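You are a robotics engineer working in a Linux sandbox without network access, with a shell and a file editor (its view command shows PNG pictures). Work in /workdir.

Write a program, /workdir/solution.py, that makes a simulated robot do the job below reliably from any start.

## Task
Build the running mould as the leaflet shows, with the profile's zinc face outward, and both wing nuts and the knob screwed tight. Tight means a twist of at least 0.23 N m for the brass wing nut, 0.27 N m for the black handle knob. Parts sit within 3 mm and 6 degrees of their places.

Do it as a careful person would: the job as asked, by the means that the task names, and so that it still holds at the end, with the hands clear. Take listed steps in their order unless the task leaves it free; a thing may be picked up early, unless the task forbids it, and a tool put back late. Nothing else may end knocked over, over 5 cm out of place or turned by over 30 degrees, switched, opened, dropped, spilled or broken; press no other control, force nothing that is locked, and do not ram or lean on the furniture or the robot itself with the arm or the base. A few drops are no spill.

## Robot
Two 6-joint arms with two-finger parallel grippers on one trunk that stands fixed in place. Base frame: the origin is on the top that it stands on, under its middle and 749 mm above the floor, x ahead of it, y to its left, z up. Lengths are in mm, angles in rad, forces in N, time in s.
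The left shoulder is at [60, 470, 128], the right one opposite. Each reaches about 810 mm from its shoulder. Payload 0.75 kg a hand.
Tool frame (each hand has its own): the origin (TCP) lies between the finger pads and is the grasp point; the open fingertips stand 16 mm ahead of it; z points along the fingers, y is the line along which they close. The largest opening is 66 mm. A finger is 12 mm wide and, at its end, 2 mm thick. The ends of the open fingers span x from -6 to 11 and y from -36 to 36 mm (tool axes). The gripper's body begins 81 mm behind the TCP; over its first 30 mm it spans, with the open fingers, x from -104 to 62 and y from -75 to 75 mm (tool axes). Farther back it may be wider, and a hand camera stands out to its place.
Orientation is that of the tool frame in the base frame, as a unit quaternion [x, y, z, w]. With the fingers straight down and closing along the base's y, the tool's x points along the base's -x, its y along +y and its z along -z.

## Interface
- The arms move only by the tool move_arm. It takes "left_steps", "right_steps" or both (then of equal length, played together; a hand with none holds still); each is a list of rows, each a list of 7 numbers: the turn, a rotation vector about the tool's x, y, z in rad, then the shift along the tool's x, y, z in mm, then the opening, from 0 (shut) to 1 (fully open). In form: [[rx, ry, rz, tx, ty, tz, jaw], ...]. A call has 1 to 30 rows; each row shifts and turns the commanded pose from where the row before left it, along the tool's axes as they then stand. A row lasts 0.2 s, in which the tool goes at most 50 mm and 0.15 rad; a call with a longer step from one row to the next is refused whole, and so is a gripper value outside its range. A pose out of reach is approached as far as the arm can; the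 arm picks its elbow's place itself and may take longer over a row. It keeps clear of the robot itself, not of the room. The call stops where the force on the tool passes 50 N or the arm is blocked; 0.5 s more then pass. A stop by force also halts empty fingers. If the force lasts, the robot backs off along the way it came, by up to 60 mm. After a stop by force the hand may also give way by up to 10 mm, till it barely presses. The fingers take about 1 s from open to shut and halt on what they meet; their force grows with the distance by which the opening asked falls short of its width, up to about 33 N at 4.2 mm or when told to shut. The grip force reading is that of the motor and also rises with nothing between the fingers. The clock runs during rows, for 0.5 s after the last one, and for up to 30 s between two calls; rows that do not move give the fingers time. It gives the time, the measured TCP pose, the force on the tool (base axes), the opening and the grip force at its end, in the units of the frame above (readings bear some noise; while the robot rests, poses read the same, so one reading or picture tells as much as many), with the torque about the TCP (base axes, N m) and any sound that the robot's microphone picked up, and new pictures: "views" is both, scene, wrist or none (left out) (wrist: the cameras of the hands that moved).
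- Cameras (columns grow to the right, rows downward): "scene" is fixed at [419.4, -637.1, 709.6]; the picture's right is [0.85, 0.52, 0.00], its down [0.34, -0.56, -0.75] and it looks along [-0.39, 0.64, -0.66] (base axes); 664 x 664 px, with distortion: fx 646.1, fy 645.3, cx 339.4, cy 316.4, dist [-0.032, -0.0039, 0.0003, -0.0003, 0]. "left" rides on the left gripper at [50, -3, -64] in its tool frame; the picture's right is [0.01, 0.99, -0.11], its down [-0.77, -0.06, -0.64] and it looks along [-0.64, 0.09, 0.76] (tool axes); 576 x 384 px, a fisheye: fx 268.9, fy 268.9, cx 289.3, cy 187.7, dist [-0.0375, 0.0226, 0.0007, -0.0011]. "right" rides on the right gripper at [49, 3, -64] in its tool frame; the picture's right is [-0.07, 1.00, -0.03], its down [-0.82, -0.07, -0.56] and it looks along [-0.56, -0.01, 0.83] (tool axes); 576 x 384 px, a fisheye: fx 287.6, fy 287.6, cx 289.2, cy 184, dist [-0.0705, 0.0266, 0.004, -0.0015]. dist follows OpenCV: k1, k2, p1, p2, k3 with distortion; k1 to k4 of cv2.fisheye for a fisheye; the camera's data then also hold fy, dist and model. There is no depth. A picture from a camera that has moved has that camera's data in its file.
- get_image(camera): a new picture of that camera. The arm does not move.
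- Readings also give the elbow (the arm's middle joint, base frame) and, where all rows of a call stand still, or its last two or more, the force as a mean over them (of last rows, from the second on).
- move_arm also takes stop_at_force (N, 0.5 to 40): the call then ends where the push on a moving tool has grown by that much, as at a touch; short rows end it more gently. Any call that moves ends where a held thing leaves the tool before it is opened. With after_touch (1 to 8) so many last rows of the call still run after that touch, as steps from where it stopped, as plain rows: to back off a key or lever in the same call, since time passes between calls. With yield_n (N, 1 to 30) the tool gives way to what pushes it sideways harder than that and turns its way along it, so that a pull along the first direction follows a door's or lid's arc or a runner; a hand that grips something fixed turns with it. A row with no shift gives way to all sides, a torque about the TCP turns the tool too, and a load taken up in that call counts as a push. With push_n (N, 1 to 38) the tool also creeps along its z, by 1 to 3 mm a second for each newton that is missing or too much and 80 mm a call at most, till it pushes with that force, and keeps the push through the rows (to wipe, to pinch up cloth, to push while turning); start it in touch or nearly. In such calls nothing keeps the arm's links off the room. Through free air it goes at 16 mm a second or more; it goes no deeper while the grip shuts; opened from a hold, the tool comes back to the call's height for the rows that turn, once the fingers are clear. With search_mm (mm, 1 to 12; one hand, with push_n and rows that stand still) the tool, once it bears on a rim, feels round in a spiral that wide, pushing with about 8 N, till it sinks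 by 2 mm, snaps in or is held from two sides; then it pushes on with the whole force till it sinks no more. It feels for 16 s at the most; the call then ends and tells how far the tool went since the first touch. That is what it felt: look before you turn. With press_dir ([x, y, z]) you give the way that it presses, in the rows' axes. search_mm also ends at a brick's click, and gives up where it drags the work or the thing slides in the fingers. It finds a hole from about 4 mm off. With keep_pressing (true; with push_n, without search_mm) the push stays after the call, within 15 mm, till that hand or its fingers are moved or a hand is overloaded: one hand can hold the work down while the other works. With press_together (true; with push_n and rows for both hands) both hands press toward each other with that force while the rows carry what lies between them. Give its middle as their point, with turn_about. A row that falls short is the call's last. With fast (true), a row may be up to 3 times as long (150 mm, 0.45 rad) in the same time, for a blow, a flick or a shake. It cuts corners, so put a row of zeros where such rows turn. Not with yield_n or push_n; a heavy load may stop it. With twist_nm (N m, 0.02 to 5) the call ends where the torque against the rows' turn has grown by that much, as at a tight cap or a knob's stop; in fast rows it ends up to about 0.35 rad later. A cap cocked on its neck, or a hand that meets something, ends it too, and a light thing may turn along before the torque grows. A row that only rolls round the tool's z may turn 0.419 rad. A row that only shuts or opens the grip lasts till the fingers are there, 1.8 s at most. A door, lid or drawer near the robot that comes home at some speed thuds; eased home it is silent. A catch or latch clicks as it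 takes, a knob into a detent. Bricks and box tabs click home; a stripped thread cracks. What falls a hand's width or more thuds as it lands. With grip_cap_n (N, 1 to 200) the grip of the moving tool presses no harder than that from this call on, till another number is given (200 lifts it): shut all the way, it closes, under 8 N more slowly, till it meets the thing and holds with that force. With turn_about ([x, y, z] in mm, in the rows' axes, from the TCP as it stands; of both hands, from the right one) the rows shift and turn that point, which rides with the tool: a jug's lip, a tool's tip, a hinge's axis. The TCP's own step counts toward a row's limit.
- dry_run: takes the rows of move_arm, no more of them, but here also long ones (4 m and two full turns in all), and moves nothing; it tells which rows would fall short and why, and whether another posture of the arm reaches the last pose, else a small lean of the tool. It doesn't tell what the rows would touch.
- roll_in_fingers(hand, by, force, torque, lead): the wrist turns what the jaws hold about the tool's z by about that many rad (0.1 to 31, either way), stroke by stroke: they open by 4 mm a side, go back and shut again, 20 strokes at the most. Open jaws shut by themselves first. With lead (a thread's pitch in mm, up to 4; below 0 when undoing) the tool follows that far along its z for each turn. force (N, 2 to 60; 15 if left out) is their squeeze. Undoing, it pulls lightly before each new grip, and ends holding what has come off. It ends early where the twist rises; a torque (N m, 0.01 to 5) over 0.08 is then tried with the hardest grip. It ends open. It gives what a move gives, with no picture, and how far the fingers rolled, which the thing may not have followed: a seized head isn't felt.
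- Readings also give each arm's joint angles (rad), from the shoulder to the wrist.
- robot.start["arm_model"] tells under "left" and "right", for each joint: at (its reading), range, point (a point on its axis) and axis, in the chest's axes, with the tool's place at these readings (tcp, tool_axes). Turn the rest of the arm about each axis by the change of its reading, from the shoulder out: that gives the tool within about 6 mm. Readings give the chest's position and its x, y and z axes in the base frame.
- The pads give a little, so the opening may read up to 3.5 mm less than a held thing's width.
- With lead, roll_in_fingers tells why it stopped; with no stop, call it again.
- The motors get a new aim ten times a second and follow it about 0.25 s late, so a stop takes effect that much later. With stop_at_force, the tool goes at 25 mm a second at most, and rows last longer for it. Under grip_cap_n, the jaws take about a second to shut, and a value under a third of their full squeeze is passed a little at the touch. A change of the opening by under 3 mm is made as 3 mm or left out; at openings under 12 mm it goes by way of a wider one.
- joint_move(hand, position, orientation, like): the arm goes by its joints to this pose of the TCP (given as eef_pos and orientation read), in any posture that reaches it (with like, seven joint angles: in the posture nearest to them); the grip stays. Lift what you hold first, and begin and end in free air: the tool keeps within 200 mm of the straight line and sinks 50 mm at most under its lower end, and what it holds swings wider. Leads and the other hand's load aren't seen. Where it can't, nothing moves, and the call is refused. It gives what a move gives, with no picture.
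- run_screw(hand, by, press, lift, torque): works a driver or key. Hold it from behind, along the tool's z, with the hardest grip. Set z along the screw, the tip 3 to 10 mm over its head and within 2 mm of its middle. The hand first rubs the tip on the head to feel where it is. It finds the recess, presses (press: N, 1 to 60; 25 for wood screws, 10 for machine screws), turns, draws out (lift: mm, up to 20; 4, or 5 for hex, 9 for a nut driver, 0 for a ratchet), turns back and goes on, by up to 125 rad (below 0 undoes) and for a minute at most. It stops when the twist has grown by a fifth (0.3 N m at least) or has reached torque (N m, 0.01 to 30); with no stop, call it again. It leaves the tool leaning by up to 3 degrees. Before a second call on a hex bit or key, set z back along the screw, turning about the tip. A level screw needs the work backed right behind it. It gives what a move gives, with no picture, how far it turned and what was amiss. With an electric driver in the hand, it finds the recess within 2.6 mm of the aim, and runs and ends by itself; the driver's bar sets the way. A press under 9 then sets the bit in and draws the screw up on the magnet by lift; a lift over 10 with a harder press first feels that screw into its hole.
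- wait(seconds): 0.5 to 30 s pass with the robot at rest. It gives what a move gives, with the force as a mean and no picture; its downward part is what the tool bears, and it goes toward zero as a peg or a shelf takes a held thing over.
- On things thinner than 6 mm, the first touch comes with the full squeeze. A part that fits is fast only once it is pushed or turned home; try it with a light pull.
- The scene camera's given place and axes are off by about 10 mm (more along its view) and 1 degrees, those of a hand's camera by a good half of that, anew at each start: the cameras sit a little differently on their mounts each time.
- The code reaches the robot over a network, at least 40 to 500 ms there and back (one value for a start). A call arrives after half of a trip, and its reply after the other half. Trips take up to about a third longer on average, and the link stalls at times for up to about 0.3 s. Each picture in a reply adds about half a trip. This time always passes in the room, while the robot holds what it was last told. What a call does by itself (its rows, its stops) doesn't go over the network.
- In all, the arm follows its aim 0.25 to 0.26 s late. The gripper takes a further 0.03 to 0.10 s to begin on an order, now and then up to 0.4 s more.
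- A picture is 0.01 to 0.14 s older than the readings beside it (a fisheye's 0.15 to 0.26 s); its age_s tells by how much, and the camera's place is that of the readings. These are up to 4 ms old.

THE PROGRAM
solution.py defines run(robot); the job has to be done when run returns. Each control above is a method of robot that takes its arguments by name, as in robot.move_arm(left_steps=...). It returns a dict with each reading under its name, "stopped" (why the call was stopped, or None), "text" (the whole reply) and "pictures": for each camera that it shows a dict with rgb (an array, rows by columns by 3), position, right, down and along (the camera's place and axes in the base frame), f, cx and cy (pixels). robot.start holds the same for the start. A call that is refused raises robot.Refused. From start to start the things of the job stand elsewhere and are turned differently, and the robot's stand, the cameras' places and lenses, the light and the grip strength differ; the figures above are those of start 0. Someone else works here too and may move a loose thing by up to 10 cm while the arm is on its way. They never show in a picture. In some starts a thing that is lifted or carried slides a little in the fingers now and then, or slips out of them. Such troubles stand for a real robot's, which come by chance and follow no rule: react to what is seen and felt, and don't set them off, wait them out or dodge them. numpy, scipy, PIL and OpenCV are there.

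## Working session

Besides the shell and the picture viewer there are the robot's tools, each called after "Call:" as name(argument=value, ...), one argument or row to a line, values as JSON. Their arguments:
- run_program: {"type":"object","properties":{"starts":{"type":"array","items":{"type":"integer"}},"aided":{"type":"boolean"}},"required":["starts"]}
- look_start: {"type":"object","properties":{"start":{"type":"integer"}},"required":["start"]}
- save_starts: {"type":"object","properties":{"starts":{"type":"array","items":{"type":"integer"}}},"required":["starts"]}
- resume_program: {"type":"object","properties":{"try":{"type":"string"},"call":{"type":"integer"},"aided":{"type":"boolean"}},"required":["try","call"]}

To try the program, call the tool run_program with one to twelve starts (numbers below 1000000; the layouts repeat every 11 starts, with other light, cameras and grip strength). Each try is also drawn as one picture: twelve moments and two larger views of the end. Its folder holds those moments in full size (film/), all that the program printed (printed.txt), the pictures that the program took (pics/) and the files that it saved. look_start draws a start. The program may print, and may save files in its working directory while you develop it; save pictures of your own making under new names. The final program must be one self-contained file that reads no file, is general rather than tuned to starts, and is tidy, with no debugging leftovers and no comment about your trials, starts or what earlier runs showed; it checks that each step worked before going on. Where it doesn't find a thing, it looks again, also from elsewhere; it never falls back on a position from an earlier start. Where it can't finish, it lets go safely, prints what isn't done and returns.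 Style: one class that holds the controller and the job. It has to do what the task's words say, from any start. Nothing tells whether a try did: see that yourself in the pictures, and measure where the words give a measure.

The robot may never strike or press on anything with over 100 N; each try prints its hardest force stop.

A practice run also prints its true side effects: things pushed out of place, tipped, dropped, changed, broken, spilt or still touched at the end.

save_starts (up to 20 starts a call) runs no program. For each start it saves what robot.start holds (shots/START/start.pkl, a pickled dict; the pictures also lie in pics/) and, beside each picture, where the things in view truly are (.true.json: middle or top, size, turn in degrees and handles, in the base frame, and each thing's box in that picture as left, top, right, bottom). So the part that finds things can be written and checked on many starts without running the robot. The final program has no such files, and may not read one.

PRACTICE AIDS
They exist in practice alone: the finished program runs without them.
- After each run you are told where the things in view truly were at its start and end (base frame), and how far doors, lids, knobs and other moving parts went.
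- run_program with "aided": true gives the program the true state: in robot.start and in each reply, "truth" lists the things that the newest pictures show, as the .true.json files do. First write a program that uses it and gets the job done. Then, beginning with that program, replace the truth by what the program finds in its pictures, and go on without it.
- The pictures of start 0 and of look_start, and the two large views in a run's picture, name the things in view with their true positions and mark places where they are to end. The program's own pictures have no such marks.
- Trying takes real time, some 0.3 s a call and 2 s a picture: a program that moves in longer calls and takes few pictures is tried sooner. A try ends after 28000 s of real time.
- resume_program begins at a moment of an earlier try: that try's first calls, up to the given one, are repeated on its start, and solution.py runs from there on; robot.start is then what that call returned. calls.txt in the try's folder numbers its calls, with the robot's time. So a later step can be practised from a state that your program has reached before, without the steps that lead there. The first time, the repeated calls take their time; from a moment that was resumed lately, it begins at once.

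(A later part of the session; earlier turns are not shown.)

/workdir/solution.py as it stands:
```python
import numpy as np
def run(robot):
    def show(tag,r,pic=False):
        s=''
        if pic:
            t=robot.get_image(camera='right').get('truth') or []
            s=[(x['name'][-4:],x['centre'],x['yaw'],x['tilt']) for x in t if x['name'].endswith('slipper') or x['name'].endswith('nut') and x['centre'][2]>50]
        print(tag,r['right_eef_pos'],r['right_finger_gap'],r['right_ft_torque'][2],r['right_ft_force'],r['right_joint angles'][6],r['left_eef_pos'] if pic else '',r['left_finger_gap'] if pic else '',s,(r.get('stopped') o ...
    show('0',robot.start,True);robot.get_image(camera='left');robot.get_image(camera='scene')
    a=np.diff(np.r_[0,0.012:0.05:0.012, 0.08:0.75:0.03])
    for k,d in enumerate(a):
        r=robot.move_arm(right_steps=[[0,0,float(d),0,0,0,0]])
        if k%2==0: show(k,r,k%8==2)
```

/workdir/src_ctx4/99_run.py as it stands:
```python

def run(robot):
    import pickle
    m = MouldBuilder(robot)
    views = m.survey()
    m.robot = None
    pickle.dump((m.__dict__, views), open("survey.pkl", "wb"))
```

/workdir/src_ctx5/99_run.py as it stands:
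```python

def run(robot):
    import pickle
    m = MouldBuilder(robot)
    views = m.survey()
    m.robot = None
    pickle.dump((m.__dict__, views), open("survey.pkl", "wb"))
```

```bash
cd /workdir && cp plain_048.py solution.py && wc -l src/*.py && cat build.sh dev.sh
```

```text
    19 src/00_head.py
   175 src/01_geom.py
   163 src/02_shapes.py
   234 src/03_edges.py
   122 src/04_calib.py
    99 src/05_job.py
   198 src/10_motion.py
   211 src/11_sight.py
   248 src/12_plan.py
   428 src/13_hand.py
   148 src/14_build.py
     3 src/99_run.py
  2048 total
#!/bin/sh
cd /workdir && cat src/*.py | grep -v '^ *self\.note(' > solution.py && python3 -c "import ast;ast.parse(open('solution.py').read())" && ! grep -n 'note(' solution.py
#!/bin/sh
# dev.sh body.py : sources + hooks + a dev run()
cd /workdir && cat src/*.py dev/dbg.py dev/log.py "$1" > solution.py && python3 -c "import ast;ast.parse(open('solution.py').read())"
added lock_square/square_up/skew/ease (first nut), plate hold z=50 release 33
034: skew is torque driven when helper holds brace near knob (+4 after tighten, back to 0 after ease)
2nd nut changes skew too (sigma 1.5), knob hardly -> clamp weak; try squaring last by rolling slipper with wrist while other holds knob
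035: all tight -> joint firm to 0.7Nm. first nut locks low brace; stud then has +-1.3 play. -> helper holds SLIPPER for nuts + lock_square loop
036: helper on slipper end -> skew <=1.0 x4; square_up works. Next: cut memory peak (eval may run 12 parallel in 4GB)
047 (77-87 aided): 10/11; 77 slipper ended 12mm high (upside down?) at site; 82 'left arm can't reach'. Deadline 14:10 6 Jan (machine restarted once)
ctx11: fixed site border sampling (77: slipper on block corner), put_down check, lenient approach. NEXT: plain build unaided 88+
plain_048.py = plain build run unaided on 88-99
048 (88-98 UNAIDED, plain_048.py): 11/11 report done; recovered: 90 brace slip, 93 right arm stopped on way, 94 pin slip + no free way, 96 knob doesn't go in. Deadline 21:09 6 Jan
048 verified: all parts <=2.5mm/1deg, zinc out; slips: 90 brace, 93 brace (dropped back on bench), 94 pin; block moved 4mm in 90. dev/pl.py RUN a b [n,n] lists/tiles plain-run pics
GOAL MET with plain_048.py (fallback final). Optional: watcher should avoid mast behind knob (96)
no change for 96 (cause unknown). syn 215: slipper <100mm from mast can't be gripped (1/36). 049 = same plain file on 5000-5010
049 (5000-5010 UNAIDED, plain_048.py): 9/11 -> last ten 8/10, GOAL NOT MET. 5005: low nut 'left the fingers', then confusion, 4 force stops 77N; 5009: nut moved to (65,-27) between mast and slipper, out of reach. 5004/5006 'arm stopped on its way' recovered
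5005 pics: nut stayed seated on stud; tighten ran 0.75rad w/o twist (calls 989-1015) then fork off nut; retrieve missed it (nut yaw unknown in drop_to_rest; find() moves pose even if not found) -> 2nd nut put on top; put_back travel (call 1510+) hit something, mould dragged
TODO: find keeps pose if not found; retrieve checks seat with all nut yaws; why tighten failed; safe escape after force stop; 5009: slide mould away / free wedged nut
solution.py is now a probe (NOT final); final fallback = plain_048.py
```

```bash
cd /workdir && cat src/13_hand.py
```

```text
    # ------------------------------------------------------------ fine motion

    def line(self, arm, shift, pace):
        """Postures that lead straight on from where the tool is, each as far ahead as the joints' friction asks."""
        start, lead = self.tool(arm), -np.sign(shift[2]) * PITCH * arm.lead
        return [inverse(inv(arm.base) @ at(*point) @ start) + lead
                for point in np.linspace(0, shift, 2 + int(norm(shift) / pace))[1:]]

    def rise(self, arm, lift):
        self.play(arm, self.line(arm, lift * UP, 6))

    def withdraw(self, arm):
        """Raises a hand till it is clear of what it was between, with its load or with room to open."""
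        ends = ((lift, self.posture(arm, at(z=lift) @ self.tool(arm))) for lift in range(45, 120, 15))
        gap = self.gap(arm) if arm.held else OPEN
        self.rise(arm, next((lift for lift, q in ends if q is not None and self.clearance(arm, q, gap) > 3), 45))

    def jaws(self, arm, opening):
        arm.opening = min(opening, OPEN)
        self.play(arm, [arm.q] * 4)

    def settle(self, arm, tool, keys, tolerance):
        """Comes down to a pose afresh until, for all the joints' friction, key points of the tool are in place."""
        goal = inverse(inv(arm.base) @ tool)
        back = inverse(inv(arm.base) @ at(z=12) @ tool) - SLACK
        lead = arm.lead
        for attempt in range(10):
            self.hop(arm, back + lead)
            self.hop(arm, goal + lead)
            miss = goal - self.joints(arm)
            off = carry(self.tool(arm), keys) - carry(tool, keys)
            self.note("settle", off[:, :2].ravel(), differ(self.tool(arm), tool)[2:] * (1, 1e3, 1e3, 1e3), self.push(arm))
            if max(norm(off[:, :2], axis=1).max(), norm(miss) / 0.03) < tolerance * (1 + attempt / 8):
                arm.lead = lead
                return
            if self.push(arm) > 20:
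                break
            lead = (lead + miss * max(0.4, 0.8 - attempt / 5)).clip(-0.04, 0.04)
        raise RuntimeError(f"the {arm.name} hand doesn't get to its place")

    def lower(self, arm, height, force):
        """Lowers the tool step by step to a height, or till it pushes with this force; returns how far short it is."""
        top, idle = self.tool(arm)[2, 3], max(self.push(arm), 3 - 10 * arm.load)
        way, sunk, easy = self.line(arm, (min(height - top, 0) - 15) * UP, 0.5), 0, arm.q
        while (short := self.tool(arm)[2, 3] - height) > 0.7:
            sunk += int(np.clip(2 * short, 3, 10))
            if sunk >= len(way):
                break
            self.hop(arm, way[sunk - 1])
            self.note("lower", self.tool(arm)[:3, 3] - (0, 0, height), np.array(self.reply[arm.name + "_ft_force"]))
            if self.push(arm) < idle + 3:
                easy = arm.q
            elif self.push(arm) > idle + force:
                self.hop(arm, easy)
                break
        return self.tool(arm)[2, 3] - height

    def approach(self, arm, tool):
        """Travels to a little way over a pose."""
        for lift, bend in ((25, 0.55), (15, 0.55), (5, 0)):
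            q = self.posture(arm, at(z=lift) @ tool)
            if q is not None and q[2] > bend:
                return self.travel(arm, q)
        raise RuntimeError(f"the {arm.name} arm can't reach its work")

    # ------------------------------------------------------------ handling

    def own_view(self, arm):
        """A view whose camera is taken as exact, so that things are placed as this hand will meet them."""
        view = self.look(arm)
        view.doubt = view.doubt / 100
        return view

    def sight(self, arm, parts):
        if not self.track([self.own_view(arm)], self.resting(parts, give=2)):
            raise RuntimeError(f"the {parts[-1].name} isn't where it should be")

    def company(self, part):
        """A part, after those on which it stands."""
        spots = carry(part.pose, [*part.solid.spots, *self.scale * np.array(part.kind.keys)])
        for hosts in (self.mould, self.named("block") if part.kind.foot else []):
            if any(distance_to(host, spots).min() < 3 for host in hosts):
                return hosts + [part] * (not among(part, hosts))
        return [part]

    def depth(self, part):
        """How far under a part's rim the fingertips hold it."""
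        return self.scale * (part.kind.rim - part.kind.holds[0][2]) + part.kind.beyond

    def straddle(self, plan, parts, play=2 * SIDE_GAP):
        """Lowers the open fingers round a part that stands with these parts."""
        arm, part = plan.arm, plan.part
        top = carry(part.pose, part.solid.points)[:, 2].max()
        clear = at(z=min(part.kind.hover + 20 * fallen(part), top - carry(part.pose @ plan.grasp, TIPS * UP)[2] + 8))
        q, opening = inverse(inv(arm.base) @ clear @ part.pose @ plan.grasp), self.scale * part.kind.width + play
        arm.opening = max(np.linspace(OPEN, min(opening, OPEN), 6).tolist(),
                          key=lambda gap: min(0, self.room(self.balls(arm, q, gap)[:2 * len(FINGER_BALLS)], [part])))
        self.approach(arm, clear @ part.pose @ plan.grasp)
        for tolerance in (1.5, 0.6):
            self.sight(arm, parts)
            self.settle(arm, clear @ part.pose @ plan.grasp, [(0, 0, TIPS)], tolerance)
        self.jaws(arm, opening)
        if self.lower(arm, (part.pose @ plan.grasp)[2, 3], 6) > 4:
            raise RuntimeError(f"the fingers don't get round the {part.name}")

    def shut_on(self, arm, part):
        self.jaws(arm, 0)
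        self.note("grip", self.gap(arm), self.scale * part.kind.width, self.reply[arm.name + "_grip_force"])
        if not -5 < self.gap(arm) - self.scale * part.kind.width < 2:
            raise RuntimeError(f"the fingers don't hold the {part.name}")

    def begin(self, plan):
        self.errand = plan
        self.park(self.other(plan.arm))

    def take(self, plan):
        """Picks a part up. One that slides down in the fingers is set back and taken deeper."""
        arm, part, parts = plan.arm, plan.part, self.company(plan.part)
        self.begin(plan)
        self.straddle(plan, parts)
        plan.home = part.pose
        for _ in range(4):
            self.shut_on(arm, part)
            slid = differ(inv(self.tool(arm)) @ part.pose @ plan.grasp, at()) * (1, 0, 1, 0, 1, 0)
            arm.held, arm.grip, arm.load = part, nudge(at(), slid) @ inv(plan.grasp), part.kind.mass * self.scale**3
            self.withdraw(arm)
            self.check_grip(arm)
            sunk = (self.tool(arm) - part.pose @ plan.grasp)[2, 3]
            self.note("sunk", float(sunk))
            if sunk < 7:
                return
            self.lower(arm, (plan.home @ plan.grasp)[2, 3] + sunk - 4, 5)
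            part.pose = at(z=max(0, (self.tool(arm) - plan.home @ plan.grasp)[2, 3] - sunk)) @ plan.home
            self.jaws(arm, self.scale * part.kind.width + 1.5 * SIDE_GAP)
            arm.held, arm.load = None, 0.0
            self.lower(arm, (part.pose @ plan.grasp)[2, 3], 6)
        raise RuntimeError(f"the {part.name} keeps sliding in the fingers")

    def holding(self, arm):
        """Whether a part is still in the hand; it is taken to be where the hand is."""
        if arm.held:
            arm.held.pose = self.tool(arm) @ arm.grip
            if self.gap(arm) < 0.35 * arm.held.kind.width:
                arm.held, arm.load = None, 0.0
        return arm.held is not None

    def check_grip(self, arm):
        """Finds how the part lies in the fingers. The other hand helps with the plate, which its own sees edge on."""
        part, views = arm.held, []
        if part.name == "plate" and self.holding(arm) and self.post_watcher(arm):
            views.append(self.look(self.other(arm)))
            self.park(self.other(arm))
        views.append(self.own_view(arm))
        if not self.holding(arm):
            raise RuntimeError(f"the {part.name} has slipped out of the fingers")
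        trials = [(self.follow(views, self.gripped(arm, 0.02, sunk)) - 0.12 * (sunk > 0), part.pose)
                  for sunk in np.arange(0, self.depth(part), 5)]
        arm.grip = inv(self.tool(arm)) @ max(trials, key=first)[1]
        self.track(views, self.gripped(arm, 0.02))
        arm.grip = inv(self.tool(arm)) @ part.pose

    def let_go(self, arm):
        self.holding(arm)
        self.jaws(arm, self.gap(arm) + 2 * SIDE_GAP + 3)
        arm.held, arm.load = None, 0.0
        self.withdraw(arm)
        self.jaws(arm, OPEN)

    def put_down(self, arm, spot):
        part = arm.held
        self.approach(arm, at(z=12) @ spot @ inv(arm.grip))
        self.check_grip(arm)
        tool = spot @ inv(arm.grip)
        self.settle(arm, at(z=12 + 4 * part.kind.foot) @ tool, [(0, 0, TIPS)], 1.0)
        if self.lower(arm, tool[2, 3] - 4, 6) > 12:
            raise RuntimeError(f"the {part.name} doesn't get down to the bench")
        self.let_go(arm)
        self.sight(arm, [part])

    def draw_in(self, plan):
        """Shuts the jaws off a part's middle, so that one finger draws it along the bench."""
        self.begin(plan)
        self.straddle(plan, [plan.part], OPEN)
        self.shut_on(plan.arm, plan.part)
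        plan.part.pose = plan.part.pose @ at(y=plan.grasp[1, 3])
        self.let_go(plan.arm)

    def drag(self, plan):
        """Slides a part along the bench with the fingertips on its back."""
        arm, part = plan.arm, plan.part
        self.begin(plan)
        self.straddle(plan, [part], OPEN)
        way = self.line(arm, (plan.seat - part.pose)[:3, 3] * (1, 1, 0), 5)
        self.play(arm, [arm.q] * (30 - len(way)) + way, push_n=7, press_dir=(-self.tool(arm)[2, :3]).tolist())
        self.note("dragged", self.tool(arm)[:3, 3], np.array(self.reply[arm.name + "_ft_force"]))
        part.pose = self.tool(arm) @ inv(plan.grasp)
        self.hop(arm, self.joints(arm))
        self.let_go(arm)
        self.sight(arm, [part])

    def post_watcher(self, arm):
        """Brings the other hand to where its camera best shows how the held part stands to the mould.

        The knob is watched from across its swing, for its round outline tells little of that from elsewhere."""
        arm.held.pose = self.tool(arm) @ arm.grip
        watcher, poses = self.other(arm), [part.pose for part in self.parts]
        if watcher.opening < OPEN:
            self.jaws(watcher, OPEN)
        points = carry(arm.held.pose, self.scale * np.array(arm.held.kind.keys))
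        keys = Record(points=points.repeat(3, 0), rates=np.tile(np.diag([1, 1, 0.5]), (len(points), 1)))
        arm.field = open_field(arm.lens, arm.mount, self.gap(arm))

        def uncertainty(q):
            held, mould = self.gripped(arm), self.resting(self.mould, give=2)
            views = [self.imagine(arm, self.joints(arm)), self.imagine(watcher, q)]
            covariance = fit(views, [held, mould], self.parts, (2,))[0]
            place(self.parts, poses)
            rates = np.hstack([body_rates(keys, held.pivot), -body_rates(keys, mould.pivot)])
            along = unit((views[1].T - held.pivot)[:2, 3]) @ unit(held.pivot[:2, 0]) * (arm.held.name == "knob")
            return np.trace(rates @ covariance @ rates.T) * (1 + 4 * along**2)

        postures = self.vantages(watcher, points.mean(0), (110, 200), (0.2, 0.9), 24)
        return self.visit(watcher, sorted(postures, key=uncertainty))

    def members(self):
        """The mould's parts, each as a body to fit about its seat."""
        return list(map(mounted, self.mould, [self.mould[0].pose] + [self.seat(step) for step in STEPS]))

    def measure(self, views, body):
        """Finds the mould, and a part in the hand or newly on the mould; returns whether the views show both."""
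        bodies = [body, self.resting(self.mould, give=2)]
        if not all(self.track(views, body) for body in bodies):
            return False
        fit(views, bodies, self.parts, (3, 2))
        fit(views, bodies[:1] + self.members(), self.parts, (2, 2))
        return True

    def turn_to(self, step, pose):
        """Of the turns that leave a step's part as it was, the one that brings its seat nearest to a pose."""
        return min(KINDS[step.kind].alike, key=lambda turn: abs(wrap(yaw_of(self.seat(step)) + turn - yaw_of(pose))))

    def offsets(self, step, part):
        """How far a part's key points are from their places in the mould."""
        keys = self.scale * np.array(part.kind.keys)
        return carry(inv(self.seat(step)) @ part.pose @ at(yaw=-self.turn_to(step, part.pose)), keys) - keys

    def insert(self, step, plan):
        """Lowers the held part onto its seat, and looks at each entry whether it has gone in."""
        arm, part, entries = plan.arm, plan.part, self.scale * np.array(step.entries)
        keys, aim = self.scale * np.array(part.kind.keys), np.array([0, step.aside])
        turn = self.turn_to(step, plan.seat)

        def tool(lift):
            return self.seat(step) @ at(*aim, lift, turn) @ inv(arm.grip)

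        def offsets():
            views = [self.own_view(arm), self.look(self.other(arm))]
            if not (self.holding(arm) and self.measure(views, self.gripped(arm))):
                raise RuntimeError(f"the {step.name} doesn't show over the mould")
            arm.grip = inv(self.tool(arm)) @ part.pose
            self.note("off", self.offsets(step, part), differ(part.pose, self.seat(step) @ at(yaw=turn))[3:] * 1e3)
            return self.offsets(step, part)

        def sinks(lift, under):
            self.lower(arm, tool(lift)[2, 3], 8)
            return offsets()[:, 2].max() < under

        self.approach(arm, tool(entries[0] + 8))
        self.settle(arm, tool(entries[0] + 12), carry(arm.grip, keys), 1.5)
        for attempt in range(6):
            if attempt % 2 == 0:
                self.post_watcher(arm)
            for _ in range(5):
                if norm(offsets()[:, :2] - aim, axis=1).max() < 0.6:
                    break
                self.settle(arm, tool(entries[0] + 6), carry(arm.grip, keys), 0.45)
            entered = all(sinks(entry - 8, entry - 2.5) for entry in entries)
            if entered and (step.twist or sinks(step.release or -2, step.release + 8)):
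                return
            off = self.offsets(step, part)
            aim = aim - 0.3 * (off[:, :2].mean(0) - (0, step.aside)).clip(-1.5, 1.5)
            self.rise(arm, entries[0] + 12 - off[:, 2].min())
        raise RuntimeError(f"the {step.name} doesn't go in")

    def drop_to_rest(self, step, part, views):
        """Finds a part between where it was let go and its seat; returns whether the views show it."""
        seat = self.seat(step) @ at(yaw=self.turn_to(step, part.pose))
        trials, off = [], differ(part.pose, seat)
        for share in np.linspace(0, 1, 2 + int(abs(off[2]) / 8)):
            part.pose = nudge(seat, share * off)
            trials.append((self.follow(views, mounted(part, part.pose, 2)) - 0.1 * share, part.pose))
        part.pose = max(trials, key=first)[1]
        return self.measure(views, mounted(part, part.pose, 2))

    def in_place(self, step, part, loose=True):
        """Whether a part is on its seat or, if it is yet to be screwed down, on its stud."""
        off, height = self.offsets(step, part), self.scale * step.entries[0] - 1 if loose and step.twist else 2.7
        return norm(off[:, :2], axis=1).max() < 6 and abs(off[:, 2]).max() < height

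    def confirm(self, arm, step, part, loose=True):
        """Whether a part that a hand has just left sits right, seen from where the hands are or from all round."""
        def sits(views):
            return self.drop_to_rest(step, part, views) and self.in_place(step, part, loose)

        return sits([self.own_view(arm), self.look(self.other(arm))]) or sits(self.close_up(part))

    def press(self, plan):
        """Pushes a part that has stuck on its way down with the shut fingertips."""
        arm, tool = plan.arm, at(z=self.depth(plan.part) + 12) @ plan.part.pose @ plan.grasp
        self.park(self.other(arm))
        self.approach(arm, tool)
        self.jaws(arm, 0)
        self.settle(arm, tool, [(0, 0, TIPS)], 1.0)
        self.lower(arm, tool[2, 3] - 50, 14)
        self.let_go(arm)

    # ------------------------------------------------------------ screwing

    def tighten(self, arm, part, turn, idle, twist):
        """Turns on with the hardest grip, a little at a time; returns whether the part bore well over this twist."""
        self.jaws(arm, 0)
        width, borne, peak = self.scale * part.kind.width, [0], 0
        losing = np.clip(self.gap(arm), width - 4, width - 1) - 1
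        for angle in arm.q[5] + np.r_[0.012:0.05:0.012, 0.08:turn:0.03]:
            if peak > twist + 0.2 or borne[-1] > 3 * twist or self.gap(arm) < losing:
                break
            self.roll(arm, angle, 0.05)
            borne.append(self.twist(arm) - idle)
            peak = max(peak, np.mean(borne[-2:]))
        self.note("tight", self.gap(arm), float(idle), np.array(borne) * 10, self.tool(self.other(arm))[:3, 3])
        if peak < twist + 0.13 and self.gap(arm) < width - 6:
            raise RuntimeError(f"the {part.name} has left the fingers")
        return peak >= twist + 0.13

    def run_down(self, arm, part, start, twist):
        """Turns a part stroke by stroke, each from the same posture, till it is tight; returns whether it is."""
        self.jaws(arm, OPEN - 10)
        self.roll(arm, arm.q[5] + 0.1, 0.05)
        idle, stops, end = [self.twist(arm)], 0, start[5] + part.kind.stroke
        while len(idle) < 40 and stops < 6:
            self.jaws(arm, self.scale * part.kind.width + part.kind.fork)
            if self.roll(arm, end, 0.12, twist_nm=0.2):
                self.note("stroke", self.tool(arm)[:3, 3] - (arm.base @ forward(start))[:3, 3], self.gap(arm), self.twist(arm), np.array(self.reply[arm.name + "_ft_force"]), self.tool(self.other(arm))[:3, 3], self.reply["t"])
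                idle.append(self.twist(arm))
            elif self.tighten(arm, part, min(0.75, end + 0.2 - arm.q[5]), np.median(idle), twist):
                return True
            else:
                stops += 1
            self.jaws(arm, OPEN - 10)
            self.roll(arm, start[5], 0.39)
            arm.q = arm.q + 0.5 * (start - self.joints(arm)) * (1 - ROLL)
        return False

    def engage(self, step, part):
        """Has one hand hold the mould and sets the other round a part; returns that arm and its strokes' start."""
        plan = self.plan_screwing(step, part)
        if plan is None:
            raise RuntimeError(f"the hands have no room to screw the {step.name}")
        arm, start = plan.arm, self.seat(step) @ plan.start
        self.note("screwing", arm.name, plan.cost, carry(inv(self.mould[0].pose), (plan.hold.part.pose @ plan.hold.grasp)[:3, 3]), np.degrees(np.arccos(-plan.hold.grasp[2, 2])))
        ahead = (yaw_of(start) - yaw_of(part.pose)) % np.pi * (part.name == "nut")
        fork = Record(arm=arm, part=part, grasp=inv(part.pose) @ start @ at(yaw=ahead))
        self.park(arm)
        self.straddle(plan.hold, self.mould + [part])
        self.shut_on(plan.hold.arm, plan.hold.part)
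        self.straddle(fork, self.mould + [part])
        self.hop(arm, self.joints(arm))
        return arm, inverse(inv(arm.base) @ self.seat(step) @ plan.start)

    def disengage(self, arm, step, part, lag):
        """Takes both hands off the mould; the turned part trails its hand by the lag."""
        part.pose = at(*self.seat(step)[:3, 3], yaw_of(self.tool(arm)) + lag)
        self.jaws(arm, OPEN - 20)
        self.let_go(arm)
        self.let_go(self.other(arm))

    def screw(self, step, part):
        arm, start = self.engage(step, part)
        tight = self.run_down(arm, part, start, step.twist)
        self.disengage(arm, step, part, 0.5)
        part.pose = at(z=6) @ part.pose
        if not (self.confirm(arm, step, part, loose=False) and tight):
            raise RuntimeError(f"the {step.name} isn't screwed tight")

    def ease(self, step, part):
        """Undoes a tight part by about half a turn."""
        arm, start = self.engage(step, part)
        for angle in (arm.q[5], start[5] + part.kind.stroke):
            self.jaws(arm, OPEN - 10)
            self.roll(arm, angle, 0.39)
            self.jaws(arm, 0)
            self.roll(arm, start[5], 0.12, twist_nm=1)
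        self.disengage(arm, step, part, -0.5)

    def skew(self, nut):
        """How far the low brace's outer hole stands to the side of where a square mould has it."""
        slipper, stock, _, _, brace, _ = self.mould
        views = self.overlook(middle(stock), (200, 260))
        if not self.track(views, self.resting(self.mould + [nut], give=2)):
            raise RuntimeError("the mould isn't where it should be")
        fit(views, self.members(), self.parts)
        fit(views, self.members(), self.parts, (2, 2))
        self.note("skew", carry(inv(slipper.pose) @ brace.pose, self.scale * np.array(brace.kind.keys))[:, :2], carry(inv(slipper.pose) @ stock.pose, (165 * self.scale, 0, 0)))
        return max(carry(inv(slipper.pose) @ brace.pose, self.scale * np.array(brace.kind.keys)), key=first)[1]

    def square_up(self, nut):
        """Swings the stock square to the slipper, by shutting the jaws on its stud just past where that belongs."""
        slipper, stock = self.mould[:2]
        for _ in range(3):
            skew = self.skew(nut)
            if abs(skew) < 0.8 or not (plan := self.plan_touch(stock, STOCK_STUD, [stock.pose])):
                return
            plan.grasp = inv(stock.pose) @ slipper.pose @ at(y=-1.5 * np.sign(skew)) @ plan.grasp
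            self.park(self.other(plan.arm))
            self.straddle(plan, self.mould + [nut], SIDE_GAP)
            self.jaws(plan.arm, 0)
            self.note("stud", self.gap(plan.arm), carry(inv(slipper.pose), self.tool(plan.arm)[:3, 3]))
            self.let_go(plan.arm)

    def lock_square(self, step, nut):
        """Screws the first nut tight, which fixes the stock's angle; it is eased again while that is out of square."""
        for attempt in range(4):
            self.square_up(nut)
            self.screw(step, nut)
            if attempt == 3 or abs(self.skew(nut)) < 1.4 + 0.15 * attempt:
                return
            self.ease(step, nut)
```

```bash
cd /workdir && cat src/14_build.py src/99_run.py
```

```text
    # ------------------------------------------------------------ the build

    def set_up(self):
        for arm in self.arms:
            self.hop(arm, arm.q)
        views = self.survey()
        if not self.calibrate(views):
            raise RuntimeError("the bench's grain doesn't show")
        self.take_stock(views)

    def shift(self, plan):
        """Moves a part to another place on the bench."""
        if plan is None:
            raise RuntimeError("no hand can move a part that has to be moved")
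        plan.part.kind = plan.touch
        self.take(plan)
        self.put_down(plan.arm, plan.seat)
        plan.part.kind = KINDS[plan.part.name]

    def lay_slipper(self):
        site, slipper = self.choose_site(), self.named("slipper")[0]
        for part in filter(self.in_the_way, self.parts):
            self.shift(self.plan_aside(part))
        if site is not slipper.pose:
            self.shift(self.plan(slipper, [site]))
        self.mould = [slipper]
        self.stake_out(slipper.pose)

    def fetch(self, step):
        """Picks up a part for a step, if need be after moving it to where a hand can take it to its seat."""
        parts = self.named(step.kind)
        braces = [part for part in parts if part.name == "brace"]
        for _ in range(4):
            if plan := cheapest(self.plan_step(step, part) for part in parts):
                return self.take(plan)
            liftable = [part for part in parts if part.name == "nut" or self.plan(part, [part.pose])]
            if plan := cheapest(self.plan_aside(part, step) for part in liftable):
                self.shift(plan)
            elif plan := cheapest(self.plan_touch(part, BRACE_SIDES, [part.pose]) for part in braces):
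                self.draw_in(plan)
            elif plan := cheapest(self.plan_drag(part, step) for part in braces):
                self.drag(plan)
        raise RuntimeError(f"the {step.name} is out of reach")

    def set_on(self, step):
        """Brings a part to a step's seat and leaves it there."""
        if not any(arm.held for arm in self.arms):
            self.fetch(step)
        plan = self.errand
        self.insert(step, plan)
        self.let_go(plan.arm)
        if self.confirm(plan.arm, step, plan.part):
            return plan.part
        if not step.twist and abs(self.offsets(step, plan.part)[:, :2]).max() < 4:
            self.press(plan)
        raise RuntimeError(f"the {step.name} didn't sit right")

    def mount(self, step):
        there = [part for part in self.named(step.kind) if self.in_place(step, part)]
        part = there[0] if there else self.set_on(step)
        if step.twist and self.mould[-1].name == "brace":
            self.lock_square(step, part)
        elif step.twist:
            self.screw(step, part)
        self.mould.append(part)

    def advance(self):
        """Does the next piece of the job."""
        if len(self.parts) < len(KIT):
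            self.set_up()
        elif fallen(knob := self.named("knob")[0]) and not any(arm.held for arm in self.arms):
            self.shift(self.plan_righting(knob))
        elif not self.mould:
            self.lay_slipper()
        else:
            self.mount(STEPS[len(self.mould) - 1])
        self.errand = None

    # ------------------------------------------------------------ mishaps

    def free_hands(self):
        for arm in self.arms:
            arm.mishaps.append(self.tool(arm))
            held = self.holding(arm)
            self.hop(arm, self.joints(arm))
            if held:
                self.withdraw(arm)
            elif arm.opening < OPEN or self.clearance(arm, arm.q) < MARGIN:
                self.let_go(arm)
        self.stand_back()

    def put_back(self):
        if self.errand and self.errand.arm.held:
            self.put_down(self.errand.arm, self.errand.home)

    def lay_down(self):
        for arm in filter(self.holding, self.arms):
            self.lower(arm, self.bench + TIPS, 8)
            self.let_go(arm)

    def retrieve(self, part):
        """Looks where the mould is, and where a part has got to that is in no hand."""
        part.kind = KINDS[part.name]
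        parts = self.company(part)
        if among(parts[0], self.mould):
            self.relocate(parts)
            if self.drop_to_rest(STEPS[len(self.mould) - 1], part, self.close_up(part)):
                return
        elif self.mould:
            self.relocate(self.mould)
        for name in ("block", "pin", "plate") if part.kind.foot else ():
            for thing in self.named(name):
                self.relocate([thing])
        if not part.kind.foot:
            self.relocate([part])

    def recover(self):
        """Gets from a mishap to where the present piece of the job can be begun again."""
        self.free_hands()
        plan = self.errand
        if plan and plan.arm.held and plan.home[2, 3] < self.bench + 2.5 and not plan.part.kind.foot:
            self.put_back()
        if plan and plan.arm.held:
            self.relocate(self.mould)
            self.check_grip(plan.arm)
        elif plan:
            self.retrieve(plan.part)
            self.mould = self.mould if len(self.mould) > 1 else []

    def build(self):
        """Does the job piece by piece, and lets go safely if one keeps failing."""
        faults, mishaps = (RuntimeError, ValueError, self.robot.Refused), 0
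        while len(self.mould) <= len(STEPS) and mishaps < 8:
            try:
                if mishaps:
                    self.recover()
                self.advance()
                mishaps = 0
            except faults as fault:
                print(f"Mishap: {fault}.")
                self.note("MISHAP", fault)
                mishaps += 1
        for action in [self.free_hands, self.put_back, self.lay_down] * bool(mishaps) + [self.stand_back] * 2:
            with suppress(*faults):
                action()
        undone = (["slipper"] + [step.name for step in STEPS])[len(self.mould):]
        print(f"Not done: {', '.join(undone)}." if undone else "The running mould is built and screwed tight.")


def run(robot):
    MouldBuilder(robot).build()
```

```bash
cd /workdir && cat src/05_job.py src/10_motion.py
```

```text
# ---------------------------------------------------------------- the job

HALF_TURNS, ANY_TURN = np.arange(2) * np.pi, np.arange(12) * np.pi / 6
AWAY = at(z=-1000)
WALLS = np.array([(-320, -655), (510, 655)])    # the corners of the space over the bench to which the arms keep
TILTS = (0, 10, -10, 20, -20, 30, -30)          # in degrees


def kind(rim, least, foot=0, rests=((0, 0),), guesses=(0,), width=0, mass=0, holds=(), spins=HALF_TURNS, slants=(0,),
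         tilts=TILTS, alike=(0,), beyond=0, hover=38, keys=((0, 0, 0),), fork=0, stroke=0):
    """How a kind of part is found and held.

    rim: the height of the edges that it is sought by; least: the support that shows it to be there;
    foot: the height at which it stands; rests: the leans at which it stays, each with how high its foot is then;
    guesses: the turns that its rim doesn't tell apart; holds: where it is pinched, with the hand at one of the spins
    or a slant off it and at one of the tilts, and with the fingertips so far beyond;
    hover: how high over its hold the hand takes aim; alike: the turns that leave it as it was;
    keys: the points that have to meet their places in the mould;
    fork: the play of the jaws that spin it; stroke: how far they turn at a time."""
    return Record(**locals())


KINDS = {
    "brace": kind(BRACE, 0.55, width=26, mass=0.04, holds=[(x, 0, 1.5) for x in (0, 20, -20, 40, -40, 62, -62)],
                  alike=HALF_TURNS, keys=[(-HOLES, 0, 0), (HOLES, 0, 0)]),
    "slipper": kind(TOP, 0.45, guesses=HALF_TURNS, width=40, mass=0.4, holds=[(0, 0, 34)], hover=50,
                    spins=HALF_TURNS + np.pi / 2),
    "stock": kind(TOP, 0.45, guesses=HALF_TURNS, width=18, mass=0.15, holds=[(x, 0, 52) for x in (90, 78, 102)],
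                  keys=[(0, 0, 0), (0, 0, LAP)]),
    "block": kind(24, 0.45),
    "pin": kind(73.7, 0.5, foot=4, width=17.7, mass=0.01, holds=[(0, 0, 60)], spins=ANY_TURN, alike=ANY_TURN),
    "plate": kind(80, 0.35, foot=4, width=5, mass=0.06, holds=[(-7, 0, 50)], hover=50, keys=[(-82, 0, 0), (82, 0, 0)]),
    "knob": kind(42.4, 0.45, width=38, mass=0.04, holds=[(0, 0, 42)], spins=ANY_TURN, alike=ANY_TURN,
                 rests=[(0, 0), (1.39, 11.5), (np.pi, 55.3)], tilts=TILTS + (40, -40, 80, -80, 110, -110, 140, -140),
                 beyond=13, fork=-5.5, stroke=2.5),
    "nut": kind(9, 0.3, guesses=ANY_TURN[:6], width=16, mass=0.02, holds=[(0, 0, 1)], slants=(0, 0.5, -0.5),
                alike=ANY_TURN, fork=2.5, stroke=np.pi + 0.3),
}
KIT = ("brace", "brace", "slipper", "stock", "block", "pin", "plate", "knob", "nut", "nut")
BRACE_SIDES = kind(BRACE, 0.55, width=54, holds=list(product((0, 30, -30, 60, -60), (14.5, -14.5), (3,))))
BRACE_BACK = kind(BRACE, 0.55, width=54, holds=[(x, 0, BRACE) for x in (0, 25, -25, 48, -48, 68, -68)],
                  spins=HALF_TURNS + np.pi / 2)
SLIPPER_ENDS = kind(TOP, 0.45, width=40, holds=[(0, y, 66) for y in (100, -100, 40, -40)], spins=HALF_TURNS + np.pi / 2)
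STOCK_STUD = kind(TOP, 0.45, width=6, holds=[(STUD_X, 0, TOP + 2 * BRACE + 3)])
NUT_WINGS = kind(19, 0.3, width=4, holds=[(14, 0, 10), (-14, 0, 10)], slants=(0, 0.35, -0.35, 0.7, -0.7))
KNOB_TIPPED = rigid(rot(1, np.pi - 1.4), (0, 0, 26.5))    # how an upturned knob is let go, to come to lie on its side


def new_part(name, scale, pose=at()):
    return Record(name=name, kind=KINDS[name], solid=resized(SHAPES[name], scale), pose=pose)


def place(parts, poses):
    for part, pose in zip(parts, poses):
        part.pose = pose


def fallen(part):
    return part.pose[2, 2] < 0.7


def at_rest(part, bench, scale):
    """The nearest pose in which a part stays on the bench."""
    x, y, z = part.pose[:3, 2]
    lean, heading = np.arctan2(np.hypot(x, y), z), rot(2, np.arctan2(y, x))
    stable, height = min(part.kind.rests, key=lambda rest: abs(rest[0] - lean))
    turn = Rotation.from_matrix(heading @ rot(1, stable - lean) @ heading.T @ part.pose[:3, :3])
    return rigid(turn.as_matrix(), (*part.pose[:2, 3], bench + scale * (part.kind.foot + height)))


def price(plan):
    return plan.cost if plan else np.inf


def cheapest(plans):
    return min(plans, key=price, default=None)


def brace_seat(side, z):
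    return at(STUD_X / 2, side * STUD_Y / 2, z, np.arctan2(-side * STUD_Y, STUD_X))


def stage(name, kind, seat, hosts, entries, aside=0.0, release=0.0, twist=0.0):
    """One of the leaflet's steps after the slipper.

    seat: the part's pose in the mould; hosts: what carries its two ends (0 the slipper, 1 the stock); entries: the
    heights over the seat at which it enters something; aside: how far toward a chamfer it is aimed; release: the
    height from which it slides home by itself; twist: how tight it is screwed, in N m."""
    return Record(**locals())


STEPS = [stage("stock", "stock", at(), (0, 0), (TOP, TOP - LAP)),
         stage("pin", "pin", at(z=TOP - 58), (1, 1), (58,)),
         stage("profile plate", "plate", at(119.7, -12, 4), (1, 1), (81,), aside=-1, release=33),
         stage("low brace", "brace", brace_seat(-1, TOP), (0, 1), (36, 23)),
         stage("high brace", "brace", brace_seat(1, TOP + BRACE), (0, 1), (24,)),
         stage("low wing nut", "nut", at(0, -STUD_Y, TOP + BRACE), (0, 0), (11,), twist=0.23),
         stage("high wing nut", "nut", at(0, STUD_Y, TOP + 2 * BRACE), (0, 0), (11,), twist=0.23),
         stage("knob", "knob", at(STUD_X, 0, TOP + 2 * BRACE), (1, 1), (12,), twist=0.27)]
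class MouldBuilder:
    """The controller of both arms, and the job."""

    def __init__(self, robot):
        self.robot, self.reply = robot, robot.start
        self.arms = [self.new_arm("left", 1), self.new_arm("right", -1)]
        self.fixtures = [Record(solid=ARM_BASE, pose=arm.shoulder) for arm in self.arms]
        self.parts, self.mould, self.site, self.held_off, self.errand = [], [], [], {}, None
        self.bench, self.bench_edges, self.walls, self.scale = 0.0, None, WALLS, 1.0

    def new_arm(self, name, side):
        shoulder = at(60, 470 * side, 128)
        arm = Record(name=name, shoulder=shoulder, base=shoulder, mirror=np.array([-side, 1, 1, -side, 1, -side]),
                     errors=np.zeros((4, 6)), lead=SLACK / 4, opening=OPEN, held=None, grip=None, load=0.0, mishaps=[])
        arm.aim = self.reading(arm)
        arm.q = self.joints(arm)
        arm.lens, arm.field = self.reply["pictures"][name], None
        arm.bracket = arm.mount = inv(arm.aim) @ camera_pose(arm.lens)
        return arm

    # ------------------------------------------------------------ readings

    def other(self, arm):
        return self.arms[arm is self.arms[0]]

    def nearest(self, point):
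        return min(self.arms, key=lambda arm: norm(arm.base[:3, 3] - point))

    def reading(self, arm):
        turn = Rotation.from_quat(self.reply[arm.name + "_orientation"]).as_matrix()
        return rigid(turn, self.reply[arm.name + "_eef_pos"])

    def joints(self, arm):
        return true_joints(arm.errors, inverse(inv(arm.shoulder) @ self.reading(arm)), arm.load)

    def tool(self, arm):
        return arm.base @ forward(self.joints(arm))

    def gap(self, arm):
        return self.reply[arm.name + "_finger_gap"]

    def push(self, arm):
        return self.reply[arm.name + "_ft_force"][2]

    def twist(self, arm):
        return -self.reading(arm)[:3, 2] @ self.reply[arm.name + "_ft_torque"]

    # ------------------------------------------------------------ planning

    def posture(self, arm, tool):
        """Joint angles that bring the tool to a pose, or None."""
        q = inverse(inv(arm.base) @ tool)
        return q if self.allowed(arm, q) else None

    def allowed(self, arm, q):
        within = all(np.all((LOW < angles) & (angles < HIGH)) for angles in (q, q - arm.errors[0]))
        return within and (rot(1, q[1]) @ UPPER_ARM)[0] + FOREARM * np.sin(q[1] + q[2]) > 95

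    def balls(self, arm, q, gap=None):
        balls = arm_balls(q, max(self.gap(arm), arm.opening) if gap is None else gap)
        balls[:, :3] = carry(arm.base, balls[:, :3])
        return balls

    def room(self, balls, skip=(), others=MAST_BALLS):
        """Least distance of the balls from other balls and from all things but those to skip."""
        room = min(60, apart(balls, others))
        for thing in self.fixtures + self.parts:
            local = (balls[:, :3] - thing.pose[:3, 3]) @ thing.pose[:3, :3]
            near = balls[np.maximum(thing.solid.low - local, local - thing.solid.high).max(1) - balls[:, 3] < room]
            if len(near) and not among(thing, skip):
                room = min(room, (distance_to(thing, near[:, :3]) - near[:, 3]).min())
        return room

    def clearance(self, arm, q, gap=None):
        """Least distance of an arm and its load from everything else."""
        balls, other = self.balls(arm, q, gap), self.other(arm)
        balls, upper_arm = balls[:-4], balls[-4:]
        if arm.held:
            balls = np.vstack([cloud(arm.held.solid, arm.base @ forward(q) @ arm.grip), balls])
        others = np.vstack([MAST_BALLS, self.balls(other, other.q) + (0, 0, 0, 15)])
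        within = np.hstack([balls[:, :3] - (*self.walls[0], self.bench), self.walls[1] - balls[:, :2]]) - balls[:, 3:]
        return min(apart(balls[:-6], upper_arm), within.min(), self.room(balls, [arm.held], others))

    def route(self, arm, goal):
        """Postures that lead to the goal with room to spare, or None."""
        ends = [(q, self.clearance(arm, q) - 1) for q in (arm.q, goal)]

        def free(a, b):
            shares = np.linspace(0, 1, 3 + int(stride(b - a) / 15))
            for q in a + (b - a) * RANDOM.permutation(shares)[:, None]:
                if self.clearance(arm, q) < min(MARGIN, *(room + 0.08 * stride(q - end) for end, room in ends)):
                    return False
            return True

        if free(arm.q, goal):
            return [goal]
        trees = [[[arm.q]], [[goal]]]
        for attempt in range(900):
            own, others = trees[attempt % 2], trees[1 - attempt % 2]
            way = own[RANDOM.integers(len(own)) * (attempt > 160)]
            raised = inverse(at(z=RANDOM.uniform(20, min(60 + 2 * attempt, 300)) / len(way)**2) @ forward(way[-1]))
            way = way + [raised + RANDOM.normal(size=6) * min(0.004 * attempt, 0.4) * (1, 1, 1, 1, 1, 2)]
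            if self.allowed(arm, way[-1]) and free(*way[-2:]):
                for partner in others[:1] + sorted(others[1:], key=lambda other: stride(other[-1] - way[-1]))[:5]:
                    if free(way[-1], partner[-1]):
                        return (partner + way[::-1] if attempt % 2 else way + partner[::-1])[1:]
                own.append(way)
        return None

    # ------------------------------------------------------------ motion

    def command(self, arm, q):
        """The pose to ask for, so that the joints come to rest at q."""
        return arm.shoulder @ forward(q - arm.errors[0] - (arm.errors[1] + SAG) * weight_torque(q, arm.load))

    def rows(self, arm, aims):
        steps = [differ(inv(a) @ b, np.eye(4)) for a, b in zip([arm.aim] + aims, aims)]
        return [[*step[3:].tolist(), *step[:3].tolist(), arm.opening / OPEN] for step in steps]

    def send(self, arm, rows, **options):
        self.reply = self.robot.move_arm(**{arm.name + "_steps": rows}, **options)
        return self.reply["stopped"]

    def hindered(self, arm):
        """Whether the last call was stopped, other than by the empty fingers coming free of a part."""
        stopped = self.reply["stopped"]
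        return bool(stopped and (arm.held or "left the tool" not in stopped))

    def play(self, arm, postures, **options):
        """Runs one row for each posture; returns whether the arm got through."""
        while postures:
            aims = [self.command(arm, q) for q in postures[:30]]
            last = len(aims) - 1
            if self.send(arm, self.rows(arm, aims), **options):
                last = np.argmin([stride(q - arm.lead - self.joints(arm)) for q in postures[:30]])
            arm.q, arm.aim, postures = postures[last], aims[last], postures[last + 1:]
            if self.hindered(arm):
                return False
        return True

    def roll(self, arm, goal, pace, **options):
        """Turns the last joint to an angle; returns whether it got there."""
        for _ in range(3):
            angle = float(goal - arm.q[5])
            count = min(30, int(abs(angle) / pace) + 1)
            stopped = self.send(arm, [[0, 0, angle / count, 0, 0, 0, arm.opening / OPEN]] * count, **options)
            if stopped:
                angle = self.joints(arm)[5] - arm.q[5]
            arm.q, arm.aim = arm.q + angle * ROLL, arm.aim @ at(yaw=angle)
            if not stopped or self.hindered(arm):
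                break
        return not stopped

    def sweep(self, arm, a, b):
        """Rows from one posture to another that begin and end gently."""
        tools = [forward(q) for q in np.linspace(a, b, 9)]
        steps = np.array([differ(one, two) for one, two in zip(tools, tools[1:])])
        shift, turn = norm(steps[:, :3], axis=1).max(), norm(steps[:, 3:], axis=1).max()
        count = 8 * max(shift / (22 if arm.held else 34), turn / 0.135)
        pace = np.r_[0.3, 0.7, np.ones(max(0, int(count) - 1)), 0.7, 0.3]
        return list(a + (b - a) * (pace.cumsum() / pace.sum())[:, None])

    def glide(self, arm, postures):
        rows = []
        for a, b in zip([arm.q] + postures, postures):
            rows += self.sweep(arm, a, b) + [b] if stride(b - a) > 0 else [b]
        if not self.play(arm, rows):
            raise RuntimeError(f"the {arm.name} arm was stopped on its way")
        self.hop(arm, arm.q)

    def travel(self, arm, goal):
        route = self.route(arm, goal)
        if route is None:
            raise RuntimeError(f"the {arm.name} arm finds no free way")
        self.glide(arm, route)

    def hop(self, arm, q):
        """A short move by the joints, which also rids the commanded pose of the errors that rows have added up."""
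        aim = self.command(arm, q)
        try:
            self.reply = self.robot.joint_move(hand=arm.name, position=aim[:3, 3].tolist(),
                                               orientation=Rotation.from_matrix(aim[:3, :3]).as_quat().tolist(),
                                               like=self.reply[arm.name + "_joint angles"])
            arm.q, arm.aim = q, aim
        except self.robot.Refused:
            self.play(arm, self.sweep(arm, arm.q, q))
        if self.hindered(arm):
            raise RuntimeError(f"the {arm.name} arm was stopped")

    def park(self, arm):
        if stride(arm.q - PARKED * arm.mirror) > 0:
            self.travel(arm, PARKED * arm.mirror)

    def stand_back(self):
        for arm in sorted(self.arms, key=lambda arm: -self.tool(arm)[2, 3]):
            if not arm.held:
                self.park(arm)
```

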